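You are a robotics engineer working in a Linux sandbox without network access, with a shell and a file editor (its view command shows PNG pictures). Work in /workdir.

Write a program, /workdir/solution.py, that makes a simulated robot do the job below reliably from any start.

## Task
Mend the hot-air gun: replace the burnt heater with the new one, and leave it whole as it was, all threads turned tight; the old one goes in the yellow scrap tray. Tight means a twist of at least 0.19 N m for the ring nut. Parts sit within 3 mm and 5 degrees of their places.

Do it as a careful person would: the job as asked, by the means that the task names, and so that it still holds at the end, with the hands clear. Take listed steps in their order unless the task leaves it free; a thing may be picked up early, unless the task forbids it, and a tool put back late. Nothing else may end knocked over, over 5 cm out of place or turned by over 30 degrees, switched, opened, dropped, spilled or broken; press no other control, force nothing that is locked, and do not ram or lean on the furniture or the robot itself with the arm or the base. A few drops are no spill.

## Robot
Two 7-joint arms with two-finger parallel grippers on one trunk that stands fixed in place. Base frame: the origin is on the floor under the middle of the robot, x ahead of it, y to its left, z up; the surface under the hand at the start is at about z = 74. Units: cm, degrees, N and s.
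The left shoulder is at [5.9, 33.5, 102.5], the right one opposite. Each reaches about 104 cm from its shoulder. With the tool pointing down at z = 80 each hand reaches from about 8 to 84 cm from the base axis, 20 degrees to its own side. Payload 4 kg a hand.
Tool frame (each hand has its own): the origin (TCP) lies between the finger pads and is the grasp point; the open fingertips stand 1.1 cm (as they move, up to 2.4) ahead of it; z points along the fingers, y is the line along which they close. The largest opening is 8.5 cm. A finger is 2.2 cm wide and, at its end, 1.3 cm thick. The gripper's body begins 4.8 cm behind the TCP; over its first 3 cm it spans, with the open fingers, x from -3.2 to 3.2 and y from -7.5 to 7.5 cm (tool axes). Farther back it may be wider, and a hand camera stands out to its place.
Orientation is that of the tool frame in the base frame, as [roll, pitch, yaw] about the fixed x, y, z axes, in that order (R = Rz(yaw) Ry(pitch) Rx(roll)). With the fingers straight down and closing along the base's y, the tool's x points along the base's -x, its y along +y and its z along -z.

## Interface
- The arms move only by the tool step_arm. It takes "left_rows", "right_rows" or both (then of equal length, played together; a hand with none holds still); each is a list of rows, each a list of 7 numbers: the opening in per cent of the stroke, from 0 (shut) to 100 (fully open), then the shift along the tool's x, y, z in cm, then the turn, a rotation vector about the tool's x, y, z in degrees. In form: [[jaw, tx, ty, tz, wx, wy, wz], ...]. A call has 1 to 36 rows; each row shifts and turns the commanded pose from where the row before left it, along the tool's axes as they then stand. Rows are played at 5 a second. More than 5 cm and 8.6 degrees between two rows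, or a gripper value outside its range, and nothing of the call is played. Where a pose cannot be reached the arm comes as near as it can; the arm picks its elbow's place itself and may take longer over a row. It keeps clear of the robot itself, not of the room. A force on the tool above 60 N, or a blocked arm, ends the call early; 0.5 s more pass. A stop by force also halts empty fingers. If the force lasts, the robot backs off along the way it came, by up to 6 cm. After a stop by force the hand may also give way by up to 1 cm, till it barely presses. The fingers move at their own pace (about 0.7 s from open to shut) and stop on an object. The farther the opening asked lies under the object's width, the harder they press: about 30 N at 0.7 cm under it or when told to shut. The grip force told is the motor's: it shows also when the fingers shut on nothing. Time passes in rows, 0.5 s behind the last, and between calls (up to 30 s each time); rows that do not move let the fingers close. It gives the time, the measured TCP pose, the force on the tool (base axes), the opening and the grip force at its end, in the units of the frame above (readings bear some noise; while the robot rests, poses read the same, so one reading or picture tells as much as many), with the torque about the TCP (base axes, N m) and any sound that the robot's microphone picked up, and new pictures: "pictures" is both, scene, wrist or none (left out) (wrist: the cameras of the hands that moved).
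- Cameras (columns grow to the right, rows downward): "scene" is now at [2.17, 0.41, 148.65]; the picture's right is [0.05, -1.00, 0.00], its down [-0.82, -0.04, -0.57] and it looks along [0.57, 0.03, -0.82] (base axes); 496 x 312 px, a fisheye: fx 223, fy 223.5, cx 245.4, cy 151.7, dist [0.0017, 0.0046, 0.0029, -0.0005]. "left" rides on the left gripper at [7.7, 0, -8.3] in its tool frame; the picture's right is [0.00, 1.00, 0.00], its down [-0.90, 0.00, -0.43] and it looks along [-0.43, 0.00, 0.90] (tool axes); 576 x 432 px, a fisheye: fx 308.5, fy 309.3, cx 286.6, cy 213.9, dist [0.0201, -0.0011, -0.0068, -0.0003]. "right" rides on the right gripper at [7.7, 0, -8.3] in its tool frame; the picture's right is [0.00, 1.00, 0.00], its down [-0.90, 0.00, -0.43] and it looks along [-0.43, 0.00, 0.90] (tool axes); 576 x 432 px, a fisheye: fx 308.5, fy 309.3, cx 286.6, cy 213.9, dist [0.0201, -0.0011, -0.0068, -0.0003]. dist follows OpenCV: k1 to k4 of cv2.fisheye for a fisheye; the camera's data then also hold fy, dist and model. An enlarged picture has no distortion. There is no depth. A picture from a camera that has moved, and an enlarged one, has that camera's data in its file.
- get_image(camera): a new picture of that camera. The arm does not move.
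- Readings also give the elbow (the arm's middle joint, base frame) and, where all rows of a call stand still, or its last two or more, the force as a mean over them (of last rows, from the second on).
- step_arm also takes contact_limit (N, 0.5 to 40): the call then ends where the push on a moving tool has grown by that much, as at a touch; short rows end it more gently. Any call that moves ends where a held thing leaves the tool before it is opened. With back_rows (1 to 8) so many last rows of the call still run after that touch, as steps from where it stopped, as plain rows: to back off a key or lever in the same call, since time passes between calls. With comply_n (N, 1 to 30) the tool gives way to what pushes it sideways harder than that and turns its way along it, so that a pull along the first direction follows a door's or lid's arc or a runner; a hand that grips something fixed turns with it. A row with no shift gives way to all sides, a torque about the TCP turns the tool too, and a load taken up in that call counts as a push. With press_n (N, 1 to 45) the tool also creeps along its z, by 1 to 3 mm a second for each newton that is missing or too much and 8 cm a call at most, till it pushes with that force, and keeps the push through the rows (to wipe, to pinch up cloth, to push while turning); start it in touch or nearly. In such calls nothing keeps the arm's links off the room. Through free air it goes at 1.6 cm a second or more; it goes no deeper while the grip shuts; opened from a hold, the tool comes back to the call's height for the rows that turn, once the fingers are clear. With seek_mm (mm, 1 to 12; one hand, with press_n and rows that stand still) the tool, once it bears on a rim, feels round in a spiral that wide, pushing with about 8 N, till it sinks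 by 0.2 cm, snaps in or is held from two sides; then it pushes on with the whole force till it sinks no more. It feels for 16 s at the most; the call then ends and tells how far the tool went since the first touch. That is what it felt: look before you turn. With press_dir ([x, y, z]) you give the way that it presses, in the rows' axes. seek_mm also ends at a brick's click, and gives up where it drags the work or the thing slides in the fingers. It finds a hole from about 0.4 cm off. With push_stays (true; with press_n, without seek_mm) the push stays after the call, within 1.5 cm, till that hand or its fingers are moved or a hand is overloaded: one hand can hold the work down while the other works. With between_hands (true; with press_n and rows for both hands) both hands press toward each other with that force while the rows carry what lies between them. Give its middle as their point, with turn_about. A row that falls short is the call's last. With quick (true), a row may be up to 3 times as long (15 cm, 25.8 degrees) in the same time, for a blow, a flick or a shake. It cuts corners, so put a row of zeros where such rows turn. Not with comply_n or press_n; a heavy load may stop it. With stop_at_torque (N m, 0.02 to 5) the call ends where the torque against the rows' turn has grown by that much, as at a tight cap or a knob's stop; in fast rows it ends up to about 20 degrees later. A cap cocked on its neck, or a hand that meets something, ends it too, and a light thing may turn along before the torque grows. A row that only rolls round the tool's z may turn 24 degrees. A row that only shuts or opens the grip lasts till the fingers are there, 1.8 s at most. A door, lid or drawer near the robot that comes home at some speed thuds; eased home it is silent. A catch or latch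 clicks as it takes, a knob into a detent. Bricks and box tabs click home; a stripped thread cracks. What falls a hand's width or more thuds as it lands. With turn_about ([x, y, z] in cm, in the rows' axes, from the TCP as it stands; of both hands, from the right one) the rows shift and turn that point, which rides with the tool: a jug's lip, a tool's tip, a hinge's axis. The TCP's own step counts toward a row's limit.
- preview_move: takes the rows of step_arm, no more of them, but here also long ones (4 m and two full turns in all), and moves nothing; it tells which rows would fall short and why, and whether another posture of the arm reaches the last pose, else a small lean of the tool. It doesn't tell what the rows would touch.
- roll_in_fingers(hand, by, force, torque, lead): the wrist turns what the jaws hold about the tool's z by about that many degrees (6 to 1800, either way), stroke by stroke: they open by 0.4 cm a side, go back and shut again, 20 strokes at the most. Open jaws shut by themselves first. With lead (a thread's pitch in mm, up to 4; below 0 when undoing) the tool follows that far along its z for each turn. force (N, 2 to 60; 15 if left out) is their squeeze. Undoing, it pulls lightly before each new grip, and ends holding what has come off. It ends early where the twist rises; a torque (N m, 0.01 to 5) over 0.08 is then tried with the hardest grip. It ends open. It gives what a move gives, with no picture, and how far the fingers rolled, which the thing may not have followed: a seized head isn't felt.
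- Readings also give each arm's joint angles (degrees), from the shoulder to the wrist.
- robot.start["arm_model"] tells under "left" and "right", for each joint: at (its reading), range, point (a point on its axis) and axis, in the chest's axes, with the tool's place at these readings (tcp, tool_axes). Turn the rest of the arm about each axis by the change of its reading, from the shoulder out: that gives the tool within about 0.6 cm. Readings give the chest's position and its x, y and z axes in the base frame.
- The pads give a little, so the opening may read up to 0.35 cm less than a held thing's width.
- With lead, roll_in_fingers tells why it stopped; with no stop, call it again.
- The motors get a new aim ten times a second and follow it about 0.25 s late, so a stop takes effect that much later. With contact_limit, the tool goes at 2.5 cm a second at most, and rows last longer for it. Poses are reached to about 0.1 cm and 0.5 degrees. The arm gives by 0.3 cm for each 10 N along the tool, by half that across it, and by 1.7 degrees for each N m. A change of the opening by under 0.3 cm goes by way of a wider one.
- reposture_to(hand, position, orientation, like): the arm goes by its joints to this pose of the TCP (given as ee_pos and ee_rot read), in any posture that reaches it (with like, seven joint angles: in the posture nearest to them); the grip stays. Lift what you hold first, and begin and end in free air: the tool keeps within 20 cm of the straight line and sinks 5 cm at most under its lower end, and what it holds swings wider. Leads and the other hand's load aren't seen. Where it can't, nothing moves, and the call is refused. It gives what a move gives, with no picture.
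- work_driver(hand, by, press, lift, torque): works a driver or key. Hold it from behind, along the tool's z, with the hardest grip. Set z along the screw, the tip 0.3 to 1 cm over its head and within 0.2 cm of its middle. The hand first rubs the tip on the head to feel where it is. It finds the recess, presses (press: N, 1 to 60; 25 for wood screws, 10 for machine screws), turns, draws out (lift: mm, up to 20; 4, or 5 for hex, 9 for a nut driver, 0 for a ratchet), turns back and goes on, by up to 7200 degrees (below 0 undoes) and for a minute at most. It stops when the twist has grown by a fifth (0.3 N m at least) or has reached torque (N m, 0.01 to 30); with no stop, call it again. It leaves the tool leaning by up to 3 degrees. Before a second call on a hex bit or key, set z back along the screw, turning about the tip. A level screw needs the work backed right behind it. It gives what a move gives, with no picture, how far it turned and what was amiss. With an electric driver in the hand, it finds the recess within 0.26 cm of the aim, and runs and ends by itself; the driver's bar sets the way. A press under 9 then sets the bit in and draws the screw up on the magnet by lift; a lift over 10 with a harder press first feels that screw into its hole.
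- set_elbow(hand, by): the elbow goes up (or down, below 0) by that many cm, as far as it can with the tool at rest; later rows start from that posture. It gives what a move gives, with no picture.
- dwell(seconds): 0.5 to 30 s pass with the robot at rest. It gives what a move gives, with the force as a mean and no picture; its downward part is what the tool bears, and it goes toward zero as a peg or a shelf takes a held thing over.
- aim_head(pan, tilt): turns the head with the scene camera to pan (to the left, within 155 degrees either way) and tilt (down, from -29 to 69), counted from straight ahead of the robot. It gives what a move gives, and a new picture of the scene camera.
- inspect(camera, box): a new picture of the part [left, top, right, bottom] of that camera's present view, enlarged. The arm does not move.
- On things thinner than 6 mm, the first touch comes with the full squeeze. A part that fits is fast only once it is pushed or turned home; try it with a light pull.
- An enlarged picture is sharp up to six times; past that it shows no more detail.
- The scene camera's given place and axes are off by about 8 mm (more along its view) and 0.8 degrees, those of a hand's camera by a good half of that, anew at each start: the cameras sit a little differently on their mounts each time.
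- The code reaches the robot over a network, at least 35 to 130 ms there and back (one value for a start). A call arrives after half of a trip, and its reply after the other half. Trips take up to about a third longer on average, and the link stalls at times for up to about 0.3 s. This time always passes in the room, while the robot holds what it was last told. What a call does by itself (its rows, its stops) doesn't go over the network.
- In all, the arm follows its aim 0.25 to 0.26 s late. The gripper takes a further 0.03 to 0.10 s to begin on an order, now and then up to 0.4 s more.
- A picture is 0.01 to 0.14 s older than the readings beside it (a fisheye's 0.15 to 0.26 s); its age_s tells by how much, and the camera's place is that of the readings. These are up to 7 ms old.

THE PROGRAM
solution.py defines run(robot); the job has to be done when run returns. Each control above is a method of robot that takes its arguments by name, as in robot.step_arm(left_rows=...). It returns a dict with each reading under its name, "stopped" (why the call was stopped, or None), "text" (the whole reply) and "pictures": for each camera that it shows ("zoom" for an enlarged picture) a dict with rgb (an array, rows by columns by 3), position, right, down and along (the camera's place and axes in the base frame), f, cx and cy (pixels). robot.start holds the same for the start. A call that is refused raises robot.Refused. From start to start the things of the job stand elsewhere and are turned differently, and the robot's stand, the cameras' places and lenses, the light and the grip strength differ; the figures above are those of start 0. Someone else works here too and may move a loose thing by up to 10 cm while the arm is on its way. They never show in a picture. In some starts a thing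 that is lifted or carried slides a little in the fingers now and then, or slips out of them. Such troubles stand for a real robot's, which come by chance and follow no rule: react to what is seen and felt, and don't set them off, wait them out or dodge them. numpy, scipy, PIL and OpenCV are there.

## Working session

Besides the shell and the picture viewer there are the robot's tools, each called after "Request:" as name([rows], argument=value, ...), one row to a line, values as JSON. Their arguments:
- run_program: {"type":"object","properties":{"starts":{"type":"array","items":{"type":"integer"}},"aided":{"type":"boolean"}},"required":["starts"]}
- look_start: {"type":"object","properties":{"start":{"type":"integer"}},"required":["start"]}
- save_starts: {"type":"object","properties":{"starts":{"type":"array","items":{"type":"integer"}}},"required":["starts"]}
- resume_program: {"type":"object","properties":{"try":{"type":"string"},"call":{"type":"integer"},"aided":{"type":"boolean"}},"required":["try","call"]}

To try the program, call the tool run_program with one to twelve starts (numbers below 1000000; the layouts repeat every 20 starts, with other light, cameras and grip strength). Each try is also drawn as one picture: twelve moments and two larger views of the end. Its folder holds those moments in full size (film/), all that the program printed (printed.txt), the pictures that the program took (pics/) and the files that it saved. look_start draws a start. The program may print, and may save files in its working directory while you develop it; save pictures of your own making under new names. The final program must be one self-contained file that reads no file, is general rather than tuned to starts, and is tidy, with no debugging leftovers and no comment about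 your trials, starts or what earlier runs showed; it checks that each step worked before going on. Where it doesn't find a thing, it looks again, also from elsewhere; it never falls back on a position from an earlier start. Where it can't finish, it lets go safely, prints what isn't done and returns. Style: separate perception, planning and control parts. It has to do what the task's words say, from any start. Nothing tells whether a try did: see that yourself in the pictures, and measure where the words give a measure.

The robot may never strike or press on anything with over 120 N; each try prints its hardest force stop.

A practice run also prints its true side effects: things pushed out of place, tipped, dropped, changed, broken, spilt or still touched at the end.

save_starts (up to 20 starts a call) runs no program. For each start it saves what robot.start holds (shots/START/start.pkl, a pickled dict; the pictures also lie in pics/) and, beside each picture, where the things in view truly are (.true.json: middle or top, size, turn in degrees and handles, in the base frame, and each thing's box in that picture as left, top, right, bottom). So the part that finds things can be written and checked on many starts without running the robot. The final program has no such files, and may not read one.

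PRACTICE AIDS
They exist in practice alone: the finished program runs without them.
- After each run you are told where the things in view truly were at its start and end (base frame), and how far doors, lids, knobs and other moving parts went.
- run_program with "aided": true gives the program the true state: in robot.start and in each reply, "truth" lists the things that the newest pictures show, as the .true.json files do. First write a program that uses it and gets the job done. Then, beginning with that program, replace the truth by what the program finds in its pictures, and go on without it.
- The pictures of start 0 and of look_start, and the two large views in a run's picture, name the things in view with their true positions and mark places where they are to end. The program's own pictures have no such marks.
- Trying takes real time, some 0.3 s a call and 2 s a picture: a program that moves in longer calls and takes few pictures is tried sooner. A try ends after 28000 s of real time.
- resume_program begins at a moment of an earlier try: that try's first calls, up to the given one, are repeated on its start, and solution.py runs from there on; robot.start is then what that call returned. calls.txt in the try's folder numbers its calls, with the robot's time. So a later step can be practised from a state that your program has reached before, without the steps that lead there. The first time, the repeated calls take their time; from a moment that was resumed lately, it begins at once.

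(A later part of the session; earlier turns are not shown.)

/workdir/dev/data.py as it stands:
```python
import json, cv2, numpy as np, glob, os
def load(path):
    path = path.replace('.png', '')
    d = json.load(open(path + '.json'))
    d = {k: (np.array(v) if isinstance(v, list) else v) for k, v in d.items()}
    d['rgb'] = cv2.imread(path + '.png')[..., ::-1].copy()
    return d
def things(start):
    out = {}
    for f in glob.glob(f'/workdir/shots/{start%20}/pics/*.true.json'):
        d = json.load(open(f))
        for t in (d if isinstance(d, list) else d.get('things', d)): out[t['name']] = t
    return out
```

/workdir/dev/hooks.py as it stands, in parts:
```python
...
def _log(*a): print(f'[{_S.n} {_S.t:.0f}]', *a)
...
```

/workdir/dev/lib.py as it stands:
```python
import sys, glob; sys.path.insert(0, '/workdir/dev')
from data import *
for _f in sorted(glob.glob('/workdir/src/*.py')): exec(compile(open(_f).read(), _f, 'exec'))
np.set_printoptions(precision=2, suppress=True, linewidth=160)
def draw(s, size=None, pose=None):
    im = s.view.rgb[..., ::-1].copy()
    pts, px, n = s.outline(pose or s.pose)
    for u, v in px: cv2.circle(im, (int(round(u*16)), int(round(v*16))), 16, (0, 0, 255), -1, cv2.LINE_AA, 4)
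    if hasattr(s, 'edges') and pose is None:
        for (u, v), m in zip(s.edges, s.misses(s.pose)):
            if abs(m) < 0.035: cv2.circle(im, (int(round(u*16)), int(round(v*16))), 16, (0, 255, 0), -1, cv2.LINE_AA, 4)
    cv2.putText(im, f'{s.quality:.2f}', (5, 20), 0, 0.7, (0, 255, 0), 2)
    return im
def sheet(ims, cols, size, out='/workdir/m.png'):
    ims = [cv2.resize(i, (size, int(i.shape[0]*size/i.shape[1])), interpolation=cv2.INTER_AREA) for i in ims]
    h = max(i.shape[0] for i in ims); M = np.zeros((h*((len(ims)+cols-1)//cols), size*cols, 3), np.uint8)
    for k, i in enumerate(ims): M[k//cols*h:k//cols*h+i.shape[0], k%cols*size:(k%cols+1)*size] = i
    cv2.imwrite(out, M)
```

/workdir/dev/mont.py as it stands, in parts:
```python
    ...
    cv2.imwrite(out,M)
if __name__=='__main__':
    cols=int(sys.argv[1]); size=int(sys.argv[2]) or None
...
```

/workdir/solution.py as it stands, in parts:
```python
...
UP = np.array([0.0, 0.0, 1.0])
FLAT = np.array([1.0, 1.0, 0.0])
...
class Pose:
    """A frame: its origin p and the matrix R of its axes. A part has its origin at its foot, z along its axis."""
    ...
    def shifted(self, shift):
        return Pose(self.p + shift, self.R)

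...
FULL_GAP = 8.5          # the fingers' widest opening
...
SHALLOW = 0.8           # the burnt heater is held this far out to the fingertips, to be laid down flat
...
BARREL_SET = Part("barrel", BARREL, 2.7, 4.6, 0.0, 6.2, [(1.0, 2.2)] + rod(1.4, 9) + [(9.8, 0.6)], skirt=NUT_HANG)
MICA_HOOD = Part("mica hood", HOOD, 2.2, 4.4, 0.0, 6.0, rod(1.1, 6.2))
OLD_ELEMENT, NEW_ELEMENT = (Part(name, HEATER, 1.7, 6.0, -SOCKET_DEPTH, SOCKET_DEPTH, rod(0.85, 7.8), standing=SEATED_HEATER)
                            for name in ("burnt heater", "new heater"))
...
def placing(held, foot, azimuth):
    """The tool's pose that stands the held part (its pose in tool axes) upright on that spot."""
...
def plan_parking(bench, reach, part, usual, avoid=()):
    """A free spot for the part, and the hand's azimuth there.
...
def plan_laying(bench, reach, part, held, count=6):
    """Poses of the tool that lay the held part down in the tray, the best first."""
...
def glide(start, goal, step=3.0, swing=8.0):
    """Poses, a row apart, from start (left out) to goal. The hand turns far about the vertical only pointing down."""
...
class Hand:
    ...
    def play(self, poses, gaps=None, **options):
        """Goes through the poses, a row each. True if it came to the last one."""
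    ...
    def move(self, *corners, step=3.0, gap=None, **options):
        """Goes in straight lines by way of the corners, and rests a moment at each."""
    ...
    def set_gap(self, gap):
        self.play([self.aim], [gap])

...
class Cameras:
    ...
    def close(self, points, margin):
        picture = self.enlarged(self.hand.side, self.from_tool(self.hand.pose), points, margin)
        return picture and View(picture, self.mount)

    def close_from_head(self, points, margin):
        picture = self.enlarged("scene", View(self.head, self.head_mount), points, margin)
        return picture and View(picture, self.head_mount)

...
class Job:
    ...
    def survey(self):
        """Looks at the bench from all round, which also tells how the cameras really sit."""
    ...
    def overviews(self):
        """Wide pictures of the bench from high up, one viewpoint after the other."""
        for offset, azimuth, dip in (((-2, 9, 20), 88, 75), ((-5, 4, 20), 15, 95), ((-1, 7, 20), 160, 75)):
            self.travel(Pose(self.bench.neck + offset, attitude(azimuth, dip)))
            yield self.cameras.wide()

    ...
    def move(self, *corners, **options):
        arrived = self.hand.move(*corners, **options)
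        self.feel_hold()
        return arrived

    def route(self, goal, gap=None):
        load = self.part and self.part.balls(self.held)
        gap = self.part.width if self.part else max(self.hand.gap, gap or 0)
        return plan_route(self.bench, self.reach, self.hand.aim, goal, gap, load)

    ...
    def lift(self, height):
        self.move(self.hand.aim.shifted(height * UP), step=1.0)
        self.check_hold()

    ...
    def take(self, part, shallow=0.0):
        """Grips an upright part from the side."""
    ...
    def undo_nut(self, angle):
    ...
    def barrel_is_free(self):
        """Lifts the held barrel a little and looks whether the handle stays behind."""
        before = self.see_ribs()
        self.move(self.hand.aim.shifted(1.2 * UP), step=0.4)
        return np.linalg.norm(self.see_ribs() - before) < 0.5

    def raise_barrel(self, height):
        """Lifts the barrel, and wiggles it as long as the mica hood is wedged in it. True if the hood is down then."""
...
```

View /workdir/m2.png

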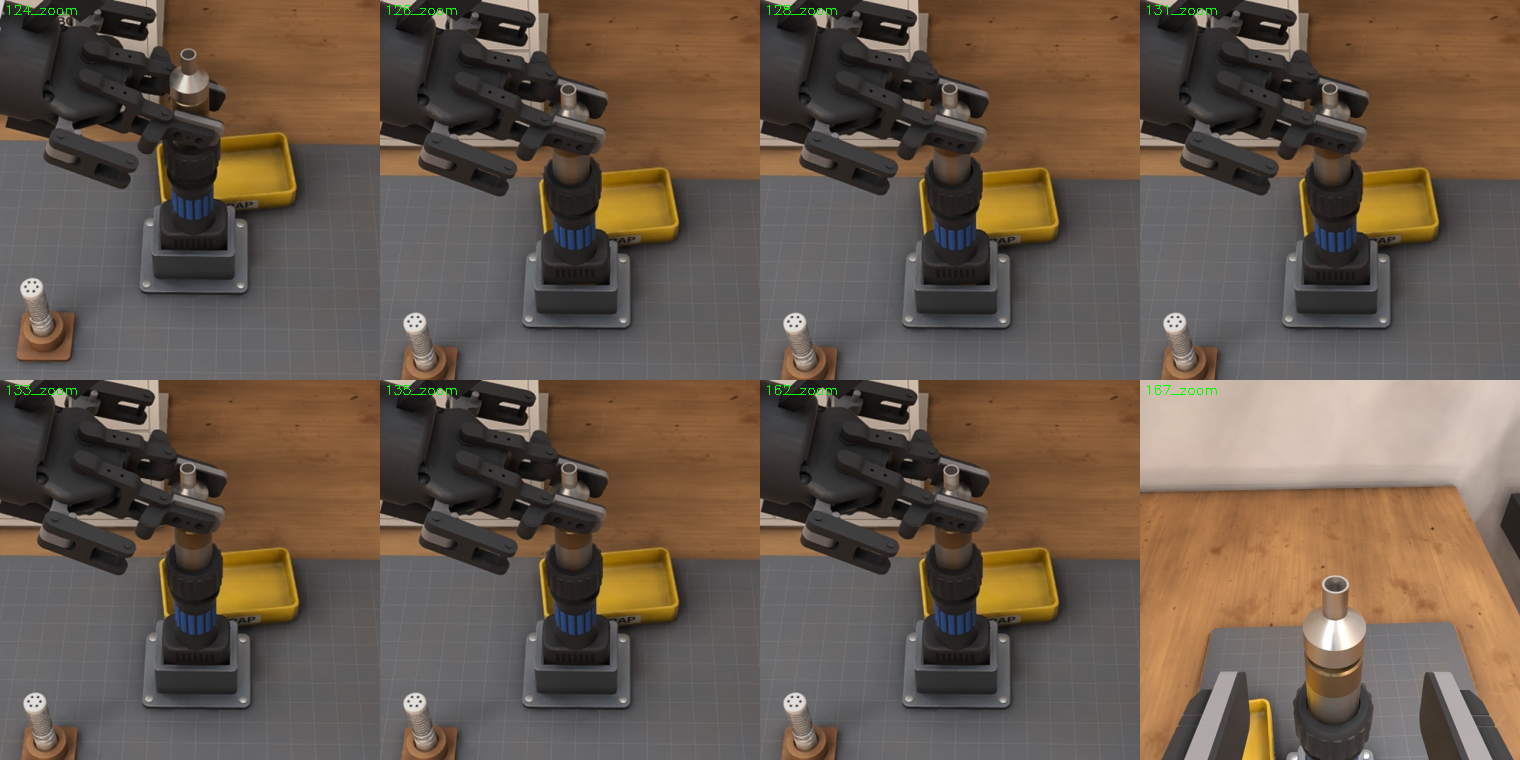

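View /workdir/m.png

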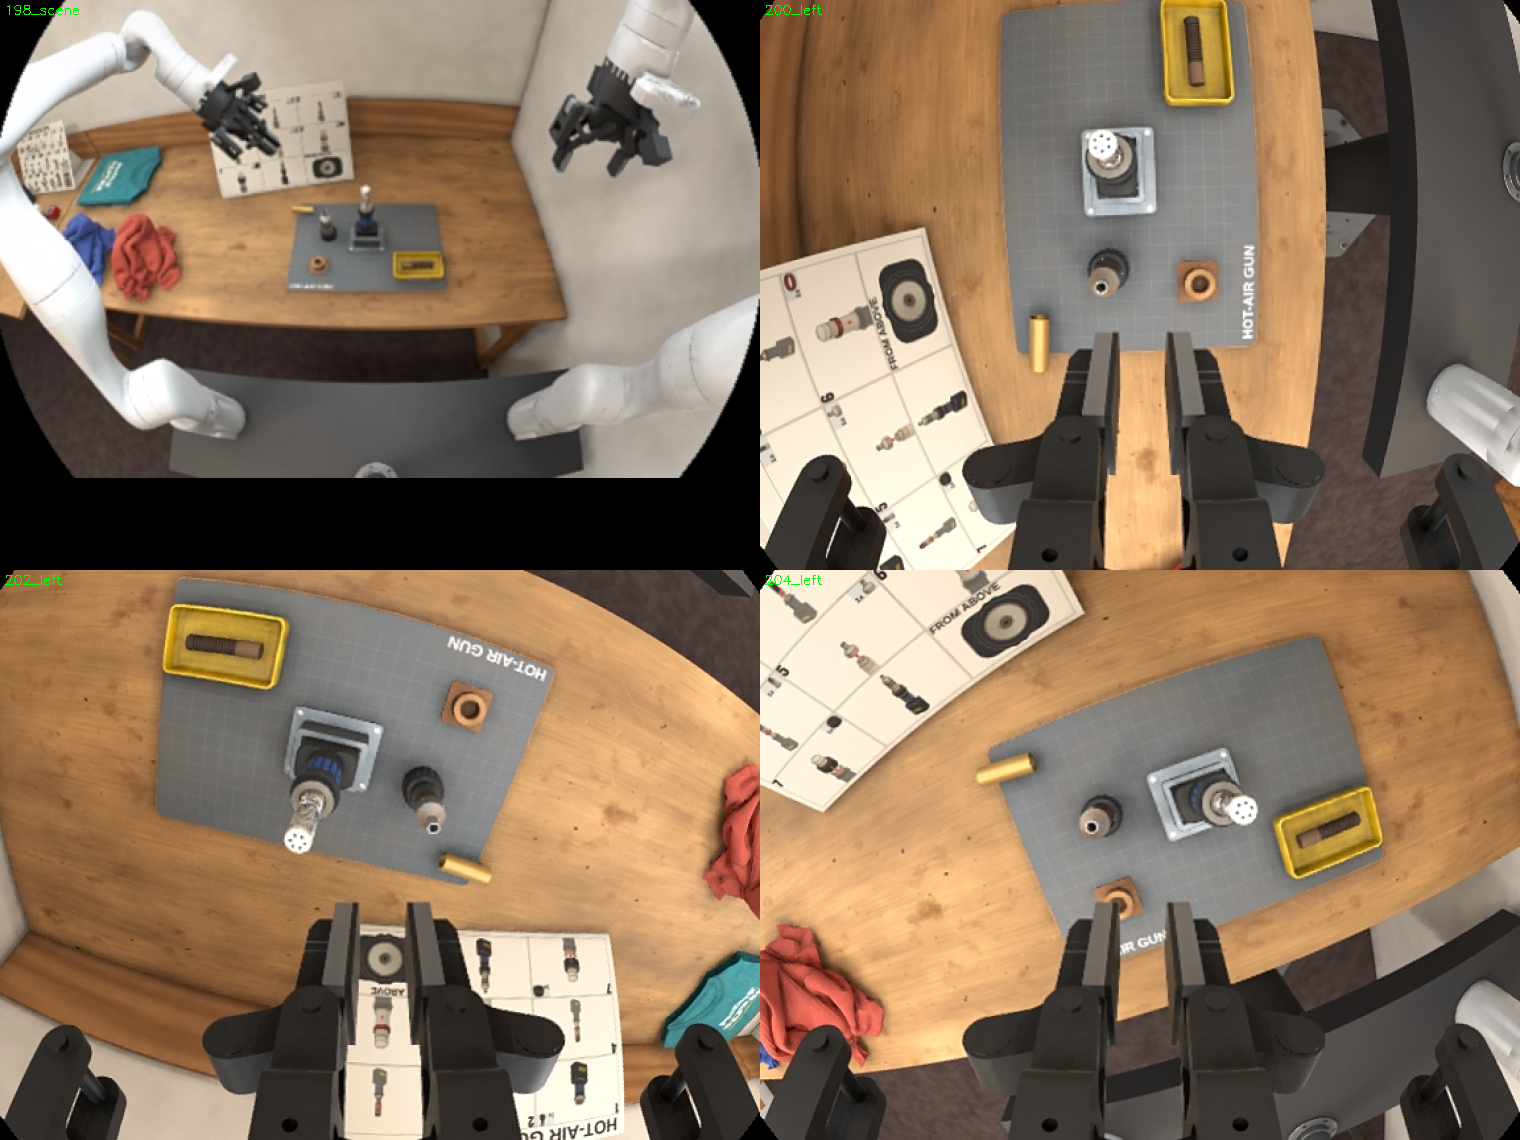

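```bash
cd /workdir; grep -v "^\[ " runs/026_start65/log.txt | tail -32 | cut -c1-200; echo; grep -v "^\[ " runs/026_start71/log.txt | tail -24 | cut -c1-200; grep -h "slid" runs/024_start37/log.txt runs/024_start48/log.txt | cut -c1-170 | awk '{n=split($0,a,"slid"); print}' | python3 -c "
import sys,re
for l in sys.stdin:
    v=[float(x) for x in re.findall(r'-?\d+\.?\d*', l.split('slid')[1])]
    if max(map(abs,v))>0.3: print(l.strip())"
```

```text
[167 373] lower 0.11
[170 376]   see mica hood at [53.3  -7.44 88.57] lean 0.5 q 0.97 off [ 0.03  0.18 -0.22]
[171 376]     fused mica hood at [53.31 -7.44 88.63] lean 0.4 q2 0.80 by [ 0.01 -0.    0.07]
[171 376] fit True [53.72 -1.1  95.42] [88. 20. -0.] q [-30.  71. -70.  96. -14.  30.  98.] elbow [ 40.  54. 117.]
[173 380]   see steel barrel at [54.9  3.  75. ] lean 0.5 q 0.93 off [-0.02  0.01 -0.  ]
[175 386] take  [54.88  3.04 79.73] [88. 20. -0.] q [-32.  89. -63.  91.  -5.  31. 109.] elbow [ 41.  56. 104.]
[177 388]   held steel barrel at [54.71  3.09 77.9 ] lean 0.2 q 0.89 grip [-0.11  0.12  0.04] slid [ 0.01  0.15 -0.01]
[179 392]   held steel barrel at [53.2  -7.5  96.87] lean 0.3 q 0.89 grip [-0.11  0.12  0.05] slid [0.   0.   0.01]
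[180 392]     fused steel barrel at [53.2 -7.5 96.9] lean 0.4 q2 0.84 by [ 0.   -0.01  0.03]
[181 392]   ribs [-0.01 -0.    0.  ]
[183 397]    !step_arm row 8 contact [53.44, -7.45, 99.28] [-0.2, 0.4, -0.9] 2.71
[184 398] lower 5.93
[186 399]   held steel barrel at [53.45 -7.36 96.82] lean 0.3 q 0.90 grip [-0.11  0.12  0.05] slid [-0.03 -0.    0.01]
[187 399]     fused steel barrel at [53.45 -7.37 96.83] lean 0.3 q2 0.86 by [ 0.   -0.    0.01]
[188 399]   ribs [-0.01 -0.    0.  ]
[190 404]    !step_arm row 8 contact [53.45, -7.41, 99.29] [-0.5, -0.7, 0.8] 2.71
[191 404] lower 5.9
[193 406]   held steel barrel at [53.31 -7.39 96.81] lean 0.3 q 0.88 grip [-0.11  0.12  0.05] slid [-0.01  0.    0.  ]
[194 406]     fused steel barrel at [53.31 -7.4  96.81] lean 0.3 q2 0.82 by [-0.   -0.01  0.  ]
[195 406]   ribs [-0.01 -0.    0.  ]
[197 413]    !step_arm row 23 contact [53.32, -7.39, 93.44] [-0.2, -0.7, 0.4] 2.71
[198 414] lower 0.03
[201 417]   see steel barrel at [53.27 -7.43 88.67] lean 0.4 q 0.96 off [ 0.02 -0.   -0.04]
[202 417]     fused steel barrel at [53.28 -7.39 88.7 ] lean 0.3 q2 0.84 by [0.01 0.04 0.03]
[202 417] fit True [53.55 -0.81 95.78] [88. 20. -0.] q [-31.  72. -72.  96. -11.  30.  95.] elbow [ 40.  54. 116.]
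[204 420]   see steel barrel at [53.29 -7.43 88.69] lean 0.5 q 0.95 off [ 0.01 -0.04 -0.01]
[205 420]     fused steel barrel at [53.3  -7.39 88.7 ] lean 0.3 q2 0.86 by [0.01 0.04 0.01]
[251 567]    !step_arm row 5 the torque grew by the amount asked [53.37, -7.45, 89.31] [-0.4, -0.2, 0.8] 4.13
[256 572] twist 0.5
[259 577] do_up_nut  [53.62  0.17 92.14] [87. 20.  0.] q [-31.  75. -69.  96. -10.  31.  98.] elbow [ 40.  55. 114.]
[261 579] nut_height -0.8
The gun is mended.

[170 353]   see mica hood at [53.32  2.25 88.58] lean 0.5 q 0.96 off [-0.02 -0.14 -0.13]
[171 353]     fused mica hood at [53.32  2.34 88.69] lean 0.3 q2 0.78 by [-0.    0.09  0.12]
[171 353] fit True [53.47  9.   95.23] [88. 20.  0.] q [-25.  51. -30.  97. -56.  61. 135.] elbow [ 35.  47. 129.]
[173 357]   see steel barrel at [55.01 12.84 74.97] lean 0.6 q 0.92 off [ 0.09  0.03 -0.  ]
[175 363] take  [55.06 12.67 79.74] [88. 20.  0.] q [-26.  71. -27.  90. -51.  58. 146.] elbow [ 41.  51. 116.]
[177 365]   held steel barrel at [55.05 12.91 77.94] lean 0.7 q 0.89 grip [-0.3   0.02 -0.2 ] slid [-0.08  0.06 -0.08]
[179 369]   held steel barrel at [53.19  2.21 96.76] lean 0.7 q 0.88 grip [-0.31  0.02 -0.19] slid [-0.01  0.    0.  ]
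[180 369]     fused steel barrel at [53.19  2.14 96.81] lean 1.2 q2 0.70 by [-0.   -0.07  0.05]
[181 369]   ribs [0.07 0.07 0.  ]
[183 376]    !step_arm row 21 contact [53.48, 1.96, 94.25] [0.0, 0.3, -3.4] 2.69
[184 377] lower 1.01
[185 378]    !step_arm row 5 contact [53.5, 1.94, 93.45] [-0.3, -0.1, -0.3] 2.69
[186 379] lower 0.09
[189 382]   see steel barrel at [53.4   2.24 88.64] lean 0.5 q 0.92 off [-0.11  0.04 -0.03]
[190 382]     fused steel barrel at [53.41  2.34 88.68] lean 0.1 q2 0.81 by [0.01 0.1  0.04]
[190 382] fit True [53.6   8.45 95.74] [88. 21. -1.] q [-24.  50. -31.  97. -56.  60. 134.] elbow [ 35.  47. 130.]
[192 385]   see steel barrel at [53.39  2.25 88.63] lean 0.6 q 0.94 off [-0.02 -0.1  -0.05]
[193 385]     fused steel barrel at [53.4   2.34 88.67] lean 0.2 q2 0.80 by [0.01 0.1  0.04]
[239 520]    !step_arm row 6 the torque grew by the amount asked [53.38, 2.36, 89.34] [-1.2, -0.4, -0.2] 4.2
[241 524]    !step_arm row 2 the torque grew by the amount asked [53.41, 2.39, 89.14] [-0.4, -0.3, 0.0] 4.21
[244 528] twist 0.48
[247 533] do_up_nut  [53.63  9.93 92.06] [87. 20.  0.] q [-12.  51.  -8.  97. -67.  73. 145.] elbow [ 38.  41. 129.]
[249 534] nut_height -0.72
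The gun is mended.
[89 202]   held steel barrel at [58.52  2.54 96.45] lean 0.3 q 0.88 grip [-1.36 -0.02  0.23] slid [-1.2 -0.   0.3]
[121 254]   held new heater at [58.4   2.58 90.27] lean 0.1 q 0.83 grip [ 0.61 -0.01  0.32] slid [ 0.57 -0.01 -0.39]
[131 279]   held new heater at [43.09 -1.1  87.15] lean 73.9 q 0.60 grip [-0.06  0.09  1.1 ] slid [0.11 0.12 1.01]
```

```bash
cd /workdir; mkdir -p keep; cp solution.py keep/dev_026.py; cat > dev/exp_drop.py <<'E'


# ---- experiment: let each part fall on its way, and picture the result
def _fall(job, goal, rng):
    hand, part = job.hand, job.part
    poses = [hand.aim]
    for corner in job.route(goal): poses += glide(poses[-1], corner, 3.0)
    k = int(rng.integers(1, len(poses) - 1))
    poses = poses[1:k + 3]
    hand.play(poses, [hand.gap] * (k - 1) + [part.width + 0.6] * (len(poses) - k + 1))
    _log('fell', part.name, hand.pose.p)
    job.part = None
    job.robot.dwell(seconds=3)
    hand.move(Pose(hand.aim.p * FLAT + (job.bench.neck[2] + 20) * UP, hand.aim.R))
def _exp(robot):
    import pickle
    job = Job(robot); job.survey(); b = job.bench
    rng = np.random.default_rng(int(abs(robot.start['left_force'][0] * 1000 + job.cameras.mount[0] * 1e5)))
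    job.undo_nut(1170); job.take(BARREL_SET); job.barrel_is_free(); job.raise_barrel(3.2); job.raise_barrel(4.0); job.lift(0.6)
    def to_parking():
        spot, az = plan_parking(b, job.reach, job.part, job.usual)
        _fall(job, placing(job.held, spot + 3 * UP, az), rng)
    to_parking()
    try:
        job.take(MICA_HOOD); job.lift(7.2); to_parking()
        job.take(OLD_ELEMENT, SHALLOW); job.lift(3.3)
        _fall(job, plan_laying(b, job.reach, OLD_ELEMENT, job.held)[0].shifted(12 * UP), rng)
        job.take(NEW_ELEMENT); job.lift(3)
        _fall(job, placing(job.held, b.neck + UP, job.usual), rng)
    except Failure as f: _log('failed', f)
    data = dict(bench=b.__dict__ | dict(places=None, tray=(b.tray.p, b.tray.R), leaflet=b.leaflet and (b.leaflet.p, b.leaflet.R)), mount=job.cameras.mount, head_mount=job.cameras.head_mount, views=[], truth={})
    robot.get_image(camera='scene'); data['truth'].update(_TRUTH)
    data['head'] = job.cameras.close_from_head([b.centre], 40).picture
    job.hand.set_gap(FULL_GAP)
    for view in job.overviews():
        data['truth'].update(_TRUTH); zooms = {}
        for name in ('steel barrel', 'mica hood', 'burnt heater', 'new heater'):
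            t = data['truth'].get(name)
            z = t and job.cameras.close([np.array(t['centre'])], 7)
            if z: zooms[name] = z.picture
        data['views'].append((view.picture, zooms))
    pickle.dump(data, open('drops.pkl', 'wb'))
    for k, t in data['truth'].items(): _log(k, t)
_run = _exp
E
cat src/*.py dev/hooks.py dev/exp_drop.py > solution.py; python3 -m py_compile solution.py
```

```text
(no output)
```

Request:
run_program(starts=[0,1,2,3,4,5,7,8,13,18], aided=true)

```text
start 0: the program ran to its end; ended at 315 s after 150 calls; force stops 0; side effects: wj heater old was dropped, not set down; picture: runs/027_start0/film.png
truly, at the start (base frame, cm): new heater middle [45.3, 9.5, 79.2], turned -90.0 degrees; steel barrel middle [53.3, -2.5, 92.4], turned -90.0 degrees; air nozzle middle [53.3, -2.5, 97.0], turned -90.0 degrees; ring nut middle [53.3, -2.5, 89.0], turned -90.0 degrees; scrap yellow top [40.4, -0.2, 75.3], turned -38.0 degrees; hot-air gun handle middle [53.3, -2.5, 82.0], turned -90.0 degrees; yellow scrap tray middle [40.4, -0.2, 76.1], turned -38.0 degrees
truly, at the end (base frame, cm): new heater middle [47.6, 12.2, 77.0], turned -20.0 degrees; mica hood middle [60.1, 6.2, 76.0], turned -84.0 degrees; steel barrel middle [53.9, 4.5, 78.6], turned 50.0 degrees; air nozzle middle [54.8, 8.3, 76.3], turned 49.0 degrees; ring nut middle [54.2, 6.5, 77.3], turned -46.0 degrees; burnt heater middle [42.7, -1.9, 77.3], turned 24.0 degrees; scrap yellow top [40.4, -0.2, 75.3], turned -38.0 degrees; hot-air gun handle middle [53.3, -2.5, 82.0], turned -89.0 degrees; hot-air gun board middle [52.3, -2.5, 76.5], turned -90.0 degrees; yellow scrap tray middle [40.4, -0.2, 76.1], turned -38.0 degrees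; hot-air gun leaflet middle [82.0, 16.3, 87.3], turned -83.0 degrees

start 1: the program ran to its end; ended at 331 s after 158 calls; force stops 0; side effects: wj heater old was dropped, not set down; picture: runs/027_start1/film.png
truly, at the start (base frame, cm): new heater middle [40.3, 9.5, 79.2], turned -90.0 degrees; steel barrel middle [48.3, -2.5, 92.4], turned -90.0 degrees; air nozzle middle [48.3, -2.5, 97.0], turned -90.0 degrees; ring nut middle [48.3, -2.5, 89.0], turned -90.0 degrees; scrap yellow top [39.7, -15.3, 75.3], turned -90.0 degrees; hot-air gun handle middle [48.3, -2.5, 82.0], turned -90.0 degrees; hot-air gun board middle [47.3, -2.5, 76.5], turned -90.0 degrees
truly, at the end (base frame, cm): new heater middle [38.9, 1.8, 75.8], turned -58.0 degrees; mica hood middle [54.1, 3.6, 76.0], turned -131.0 degrees; steel barrel middle [49.8, 7.9, 78.7], turned -78.0 degrees; air nozzle middle [49.8, 7.9, 83.3], turned -77.0 degrees; ring nut middle [49.8, 7.9, 76.2], turned 41.0 degrees; burnt heater middle [38.5, -14.5, 76.2], turned -167.0 degrees; scrap yellow top [39.7, -15.3, 75.3], turned -90.0 degrees; hot-air gun handle middle [48.3, -2.5, 82.0], turned -90.0 degrees; hot-air gun board middle [47.3, -2.5, 76.5], turned -90.0 degrees; yellow scrap tray middle [39.7, -15.3, 76.1], turned -90.0 degrees; hot-air gun leaflet middle [76.5, 12.2, 87.3], turned -83.0 degrees

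start 2: the program ran to its end; ended at 311 s after 146 calls; force stops 0; side effects: wj heater old was dropped, not set down; picture: runs/027_start2/film.png
truly, at the start (base frame, cm): new heater middle [45.3, 4.5, 79.2], turned -90.0 degrees; steel barrel middle [53.3, -7.5, 92.4], turned -90.0 degrees; air nozzle middle [53.3, -7.5, 97.0], turned -90.0 degrees; ring nut middle [53.3, -7.5, 89.0], turned -90.0 degrees; scrap yellow top [42.3, -5.9, 75.3], turned -176.0 degrees; hot-air gun handle middle [53.3, -7.5, 82.0], turned -90.0 degrees; yellow scrap tray middle [42.3, -5.9, 76.1], turned -176.0 degrees; hot-air gun board middle [52.3, -7.5, 76.5], turned -90.0 degrees
truly, at the end (base frame, cm): new heater middle [48.4, 3.7, 77.1], turned -111.0 degrees; mica hood middle [56.2, 1.2, 78.0], turned -82.0 degrees; steel barrel middle [62.5, 1.2, 76.8], turned -40.0 degrees; air nozzle middle [65.9, 4.2, 76.1], turned -40.0 degrees; ring nut middle [61.6, 0.5, 77.0], turned -67.0 degrees; burnt heater middle [49.0, -10.1, 76.1], turned 11.0 degrees; scrap yellow top [42.2, -5.8, 75.3], turned -176.0 degrees; hot-air gun handle middle [53.3, -7.5, 82.0], turned -89.0 degrees; hot-air gun board middle [52.3, -7.5, 76.5], turned -90.0 degrees; yellow scrap tray middle [42.2, -5.8, 76.1], turned -176.0 degrees; hot-air gun leaflet middle [82.5, 8.5, 87.3], turned -86.0 degrees

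start 3: the program ran to its end; ended at 312 s after 146 calls; force stops 0; side effects: wj heater old was dropped, not set down; picture: runs/027_start3/film.png
truly, at the start (base frame, cm): new heater middle [45.3, 14.5, 79.2], turned -90.0 degrees; steel barrel middle [53.3, 2.5, 92.4], turned -90.0 degrees; air nozzle middle [53.3, 2.5, 97.0], turned -90.0 degrees; ring nut middle [53.3, 2.5, 89.0], turned -90.0 degrees; scrap yellow top [44.7, -10.3, 75.3], turned -90.0 degrees; hot-air gun handle middle [53.3, 2.5, 82.0], turned -90.0 degrees; yellow scrap tray middle [44.7, -10.3, 76.1], turned -90.0 degrees
truly, at the end (base frame, cm): new heater middle [45.3, 14.5, 79.2], turned -88.0 degrees; mica hood middle [59.8, 5.4, 76.0], turned -163.0 degrees; steel barrel middle [57.3, 14.7, 77.0], turned -21.0 degrees; air nozzle middle [59.6, 18.5, 76.1], turned -20.0 degrees; ring nut middle [56.9, 14.2, 77.0], turned -47.0 degrees; burnt heater middle [45.4, -9.4, 76.2], turned 31.0 degrees; scrap yellow top [44.9, -11.0, 75.3], turned -93.0 degrees; hot-air gun handle middle [53.3, 2.5, 82.0], turned -89.0 degrees; hot-air gun board middle [52.3, 2.5, 76.5], turned -90.0 degrees; yellow scrap tray middle [44.9, -11.0, 76.1], turned -93.0 degrees; hot-air gun leaflet middle [82.3, 29.3, 87.3], turned -80.0 degrees

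start 4: the program ran to its end; ended at 313 s after 146 calls; force stops 0; side effects: wj heater old was dropped, not set down; picture: runs/027_start4/film.png
truly, at the start (base frame, cm): new heater middle [55.3, 9.5, 79.2], turned -90.0 degrees; steel barrel middle [63.3, -2.5, 92.4], turned -90.0 degrees; air nozzle middle [63.3, -2.5, 97.0], turned -90.0 degrees; ring nut middle [63.3, -2.5, 89.0], turned -90.0 degrees; scrap yellow top [54.7, -15.3, 75.3], turned -90.0 degrees
truly, at the end (base frame, cm): new heater middle [55.2, 9.5, 79.2], turned -89.0 degrees; mica hood middle [70.9, 6.0, 76.0], turned -103.0 degrees; steel barrel middle [64.9, 7.4, 78.7], turned -85.0 degrees; air nozzle middle [64.9, 7.4, 83.3], turned -85.0 degrees; ring nut middle [65.0, 7.4, 76.2], turned 36.0 degrees; burnt heater middle [53.0, -16.6, 76.2], turned 4.0 degrees; scrap yellow top [54.7, -15.2, 75.3], turned -90.0 degrees; hot-air gun handle middle [63.3, -2.5, 82.0], turned -90.0 degrees; hot-air gun board middle [62.3, -2.5, 76.5], turned -90.0 degrees; yellow scrap tray middle [54.7, -15.2, 76.1], turned -90.0 degrees; hot-air gun leaflet middle [91.3, 19.1, 87.3], turned -89.0 degrees

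start 5: the program ran to its end; ended at 311 s after 146 calls; force stops 0; side effects: wj heater old was dropped, not set down; picture: runs/027_start5/film.png
truly, at the start (base frame, cm): new heater middle [45.3, 4.5, 79.2], turned -90.0 degrees; steel barrel middle [53.3, -7.5, 92.4], turned -90.0 degrees; air nozzle middle [53.3, -7.5, 97.0], turned -90.0 degrees; ring nut middle [53.3, -7.5, 89.0], turned -90.0 degrees; scrap yellow top [62.2, -6.7, 75.3], turned 81.0 degrees
truly, at the end (base frame, cm): new heater middle [41.4, -2.4, 75.7], turned 121.0 degrees; mica hood middle [56.3, 12.8, 75.9], turned -2.0 degrees; steel barrel middle [54.7, 5.1, 76.8], turned 20.0 degrees; heat shield ring middle [54.2, 2.5, 77.2], turned 19.0 degrees; air nozzle middle [55.5, 9.6, 76.1], turned 21.0 degrees; ring nut middle [54.5, 4.0, 77.0], turned -16.0 degrees; burnt heater middle [63.2, -6.7, 76.2], turned 155.0 degrees; scrap yellow top [62.2, -6.5, 75.3], turned 81.0 degrees; hot-air gun handle middle [53.3, -7.5, 82.0], turned -90.0 degrees; hot-air gun board middle [52.3, -7.5, 76.5], turned -90.0 degrees; yellow scrap tray middle [62.2, -6.5, 76.1], turned 81.0 degrees; hot-air gun leaflet middle [84.2, 16.3, 87.3], turned -100.0 degrees

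start 7: the program ran to its end; ended at 301 s after 146 calls; force stops 0; side effects: wj heater old was dropped, not set down; picture: runs/027_start7/film.png
truly, at the start (base frame, cm): new heater middle [40.3, 14.5, 79.2], turned -90.0 degrees; steel barrel middle [48.3, 2.5, 92.4], turned -90.0 degrees; air nozzle middle [48.3, 2.5, 97.0], turned -90.0 degrees; ring nut middle [48.3, 2.5, 89.0], turned -90.0 degrees; scrap yellow top [56.9, 2.9, 75.3], turned 104.0 degrees; hot-air gun handle middle [48.3, 2.5, 82.0], turned -90.0 degrees
truly, at the end (base frame, cm): new heater middle [34.5, 1.5, 75.7], turned -125.0 degrees; mica hood middle [50.1, 13.2, 86.2], turned -76.0 degrees; steel barrel middle [50.0, 13.1, 78.7], turned -84.0 degrees; air nozzle middle [50.0, 13.1, 83.3], turned -84.0 degrees; ring nut middle [50.0, 13.0, 76.2], turned 27.0 degrees; burnt heater middle [58.8, 2.4, 76.2], turned 16.0 degrees; scrap yellow top [56.9, 2.9, 75.3], turned 104.0 degrees; hot-air gun handle middle [48.3, 2.5, 82.0], turned -89.0 degrees; hot-air gun board middle [47.3, 2.5, 76.5], turned -90.0 degrees; yellow scrap tray middle [56.9, 2.9, 76.1], turned 104.0 degrees; hot-air gun leaflet middle [80.6, 24.5, 87.3], turned -88.0 degrees

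start 8: the program ran to its end; ended at 278 s after 130 calls; force stops 0; side effects: none; picture: runs/027_start8/film.png
truly, at the start (base frame, cm): new heater middle [45.3, 4.5, 79.2], turned -90.0 degrees; steel barrel middle [53.3, -7.5, 92.4], turned -90.0 degrees; air nozzle middle [53.3, -7.5, 97.0], turned -90.0 degrees; ring nut middle [53.3, -7.5, 89.0], turned -90.0 degrees; scrap yellow top [42.5, -5.4, 75.3], turned 80.0 degrees; hot-air gun handle middle [53.3, -7.5, 82.0], turned -90.0 degrees; yellow scrap tray middle [42.5, -5.4, 76.1], turned 80.0 degrees; hot-air gun board middle [52.3, -7.5, 76.5], turned -90.0 degrees
truly, at the end (base frame, cm): new heater middle [45.3, 4.5, 79.2], turned -90.0 degrees; steel barrel middle [53.3, -7.5, 92.4], turned -90.0 degrees; air nozzle middle [53.3, -7.5, 97.0], turned -90.0 degrees; ring nut middle [53.3, -7.5, 89.6], turned 35.0 degrees; scrap yellow top [42.5, -5.4, 75.3], turned 80.0 degrees; hot-air gun handle middle [53.3, -7.5, 82.0], turned -90.0 degrees; hot-air gun board middle [52.3, -7.5, 76.5], turned -90.0 degrees; yellow scrap tray middle [42.5, -5.4, 76.1], turned 80.0 degrees; hot-air gun leaflet middle [77.6, 6.5, 87.3], turned -90.0 degrees

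start 13: the program ran to its end; ended at 298 s after 140 calls; force stops 0; side effects: none; picture: runs/027_start13/film.png
truly, at the start (base frame, cm): new heater middle [50.3, 14.5, 79.2], turned -90.0 degrees; steel barrel middle [58.3, 2.5, 92.4], turned -90.0 degrees; air nozzle middle [58.3, 2.5, 97.0], turned -90.0 degrees; ring nut middle [58.3, 2.5, 89.0], turned -90.0 degrees; scrap yellow top [47.2, 1.7, 75.3], turned -51.0 degrees; hot-air gun handle middle [58.3, 2.5, 82.0], turned -90.0 degrees; yellow scrap tray middle [47.2, 1.7, 76.1], turned -51.0 degrees
truly, at the end (base frame, cm): new heater middle [50.3, 14.5, 79.2], turned -90.0 degrees; mica hood middle [58.3, 2.6, 91.7], turned -93.0 degrees; steel barrel middle [66.2, 10.8, 78.7], turned -81.0 degrees; air nozzle middle [66.2, 10.8, 83.3], turned -81.0 degrees; ring nut middle [66.2, 10.9, 76.2], turned 35.0 degrees; scrap yellow top [47.2, 1.7, 75.3], turned -51.0 degrees; hot-air gun handle middle [58.3, 2.5, 82.0], turned -90.0 degrees; hot-air gun board middle [57.3, 2.5, 76.5], turned -90.0 degrees; yellow scrap tray middle [47.2, 1.7, 76.1], turned -51.0 degrees; hot-air gun leaflet middle [84.6, 27.4, 87.3], turned -87.0 degrees

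start 18: the program ran to its end; ended at 320 s after 154 calls; force stops 0; side effects: wj heater new on the floor; wj heater old was dropped, not set down; picture: runs/027_start18/film.png
truly, at the start (base frame, cm): new heater middle [40.3, 9.5, 79.2], turned -90.0 degrees; steel barrel middle [48.3, -2.5, 92.4], turned -90.0 degrees; air nozzle middle [48.3, -2.5, 97.0], turned -90.0 degrees; ring nut middle [48.3, -2.5, 89.0], turned -90.0 degrees; scrap yellow top [49.7, 9.1, 75.3], turned -178.0 degrees; hot-air gun handle middle [48.3, -2.5, 82.0], turned -90.0 degrees; hot-air gun board middle [47.3, -2.5, 76.5], turned -90.0 degrees
truly, at the end (base frame, cm): mica hood middle [51.0, 10.6, 77.6], turned 1.0 degrees; steel barrel middle [50.5, 2.3, 79.5], turned -81.0 degrees; air nozzle middle [50.9, -0.4, 83.2], turned -81.0 degrees; ring nut middle [50.3, 3.8, 77.4], turned 8.0 degrees; burnt heater middle [47.8, 1.9, 78.8], turned 16.0 degrees; scrap yellow top [49.7, 9.3, 75.3], turned -178.0 degrees; hot-air gun handle middle [48.3, -2.5, 82.0], turned -90.0 degrees; yellow scrap tray middle [49.7, 9.3, 76.1], turned -178.0 degrees; hot-air gun board middle [47.3, -2.5, 76.5], turned -90.0 degrees; hot-air gun leaflet middle [75.7, 18.1, 87.3], turned -97.0 degrees
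```

```bash
cd /workdir; cat > dev/drops.py <<'E'
from lib import *
import pickle
def drops(pattern='/workdir/runs/027_*/drops.pkl'):
    return [(f.split('/')[-2], pickle.load(open(f, 'rb'))) for f in sorted(glob.glob(pattern))]
if __name__ == '__main__':
    ims = []
    for n, d in drops():
        im = d['views'][0][0]['rgb'][0:330, 130:470, ::-1].copy(); cv2.putText(im, n, (4, 14), 0, 0.5, (0, 255, 0), 1); ims.append(im)
    sheet(ims, 4, 420)
E
python3 dev/drops.py; grep -h "fell\|failed" runs/027_*/log.txt | cut -c1-100 | head -50; tail -14 runs/027_start2/log.txt | cut -c1-330
```

```text
[96 233] fell barrel [ 58.77   3.18 100.91]
[107 255] fell mica hood [56.49  6.72 82.24]
[118 277] fell burnt heater [42.98 -2.06 92.24]
[127 297] fell new heater [50.03  2.44 96.53]
[104 250] fell barrel [49.72  8.03 88.45]
[115 272] fell mica hood [50.91  5.79 85.87]
[126 293] fell burnt heater [ 40.94 -14.54  96.25]
[135 313] fell new heater [48.34 -2.27 95.76]
[92 231] fell barrel [65.7   9.81 91.5 ]
[103 253] fell mica hood [60.53  9.   98.8 ]
[122 281] failed the burnt heater is nowhere to be seen
[100 236] fell barrel [49.46 10.87 99.74]
[111 265] fell mica hood [54.29  7.49 99.28]
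[122 285] fell burnt heater [49.79  2.05 97.77]
[131 303] fell new heater [48.49 -2.58 95.92]
[92 230] fell barrel [60.88  0.19 97.36]
[103 251] fell mica hood [56.11  1.21 84.84]
[114 273] fell burnt heater [47.09 -6.66 96.22]
[123 292] fell new heater [48.39 -0.27 96.61]
[92 233] fell barrel [54.74 13.12 97.49]
[103 253] fell mica hood [57.69 11.51 85.1 ]
[114 274] fell burnt heater [ 44.97 -13.36  93.12]
[123 292] fell new heater [45.3  14.48 93.53]
[92 227] fell barrel [64.75  7.75 82.5 ]
[103 248] fell mica hood [66.37  6.86 86.23]
[114 273] fell burnt heater [ 54.57 -12.22  89.91]
[123 295] fell new heater [55.17  9.55 96.47]
[92 224] fell barrel [54.85  3.12 97.47]
[103 244] fell mica hood [54.72  2.72 85.24]
[114 270] fell burnt heater [62.75 -3.64 92.78]
[123 294] fell new heater [53.47 -7.43 95.88]
[92 217] fell barrel [50.07 12.79 82.62]
[103 238] fell mica hood [50.24 12.84 88.65]
[114 261] fell burnt heater [56.26  0.47 97.89]
[123 282] fell new heater [48.57  2.88 96.38]
[96 229] fell barrel [ 54.12  -2.16 102.46]
[115 259] failed the mica hood is nowhere to be seen
[122 289]   held new heater err [-0.14  0.03  0.02] tilt 0.5/0 q 0.92 grip [-0.18  0.05  0.11] slid [-0.13  0.    0.14]
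[123 292]    !step_arm heard: thud [48.39, -0.27, 96.61] [0.3, -0.7, 0.1] 2.32
[123 292] fell new heater [48.39 -0.27 96.61]
[146 310] new heater {'name': 'new heater', 'centre': [48.4, 3.7, 77.1], 'size': [1.7, 1.7, 7.8], 'yaw': -111.0, 'tilt': 112, 'foot_top_z': [74.7, 79.5]}
[146 310] mica hood {'name': 'mica hood', 'centre': [56.2, 1.2, 78.0], 'size': [2.2, 2.2, 6.2], 'yaw': -82.0, 'tilt': 0, 'foot_top_z': [74.9, 81.1]}
[146 310] steel barrel {'name': 'steel barrel', 'centre': [62.5, 1.2, 76.8], 'size': [3.2, 3.2, 7.7], 'yaw': -40.0, 'tilt': 99, 'foot_top_z': [74.0, 79.7]}
[146 310] air nozzle {'name': 'air nozzle', 'centre': [65.9, 4.2, 76.1], 'size': [2.7, 2.7, 3.6], 'yaw': -40.0, 'tilt': 99, 'foot_top_z': [74.0, 78.3]}
[146 310] ring nut {'name': 'ring nut', 'centre': [61.6, 0.5, 77.0], 'size': [4.3, 4.3, 2.7], 'yaw': -67.0, 'tilt': 95, 'foot_top_z': [74.3, 79.8]}
[146 310] burnt heater {'name': 'burnt heater', 'centre': [49.0, -10.1, 76.1], 'size': [1.7, 1.7, 7.8], 'yaw': 11.0, 'tilt': 96, 'foot_top_z': [74.7, 77.5]}
[146 310] scrap yellow {'name': 'scrap yellow', 'top': [42.2, -5.8, 75.3], 'size': [11.4, 6.4], 'yaw': -176.0}
[146 310] hot-air gun handle {'name': 'hot-air gun handle', 'centre': [53.3, -7.5, 82.0], 'size': [5.6, 3.9, 13.2], 'yaw': -89.0, 'tilt': 0, 'foot_top_z': [75.4, 88.6]}
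[146 310] yellow scrap tray {'name': 'yellow scrap tray', 'centre': [42.2, -5.8, 76.1], 'size': [12.0, 7.0, 2.4], 'yaw': -176.0, 'tilt': 0, 'foot_top_z': [74.9, 77.3]}
[146 310] hot-air gun board {'name': 'hot-air gun board', 'centre': [52.3, -7.5, 76.5], 'size': [40.0, 28.0, 5.1], 'yaw': -90.0, 'tilt': 0, 'foot_top_z': [74.0, 79.1]}
[146 310] hot-air gun leaflet {'name': 'hot-air gun leaflet', 'centre': [82.5, 8.5, 87.3], 'size': [42.0, 19.3, 26.5], 'yaw': -86.0, 'tilt': 0, 'foot_top_z': [74.0, 100.5]}
```

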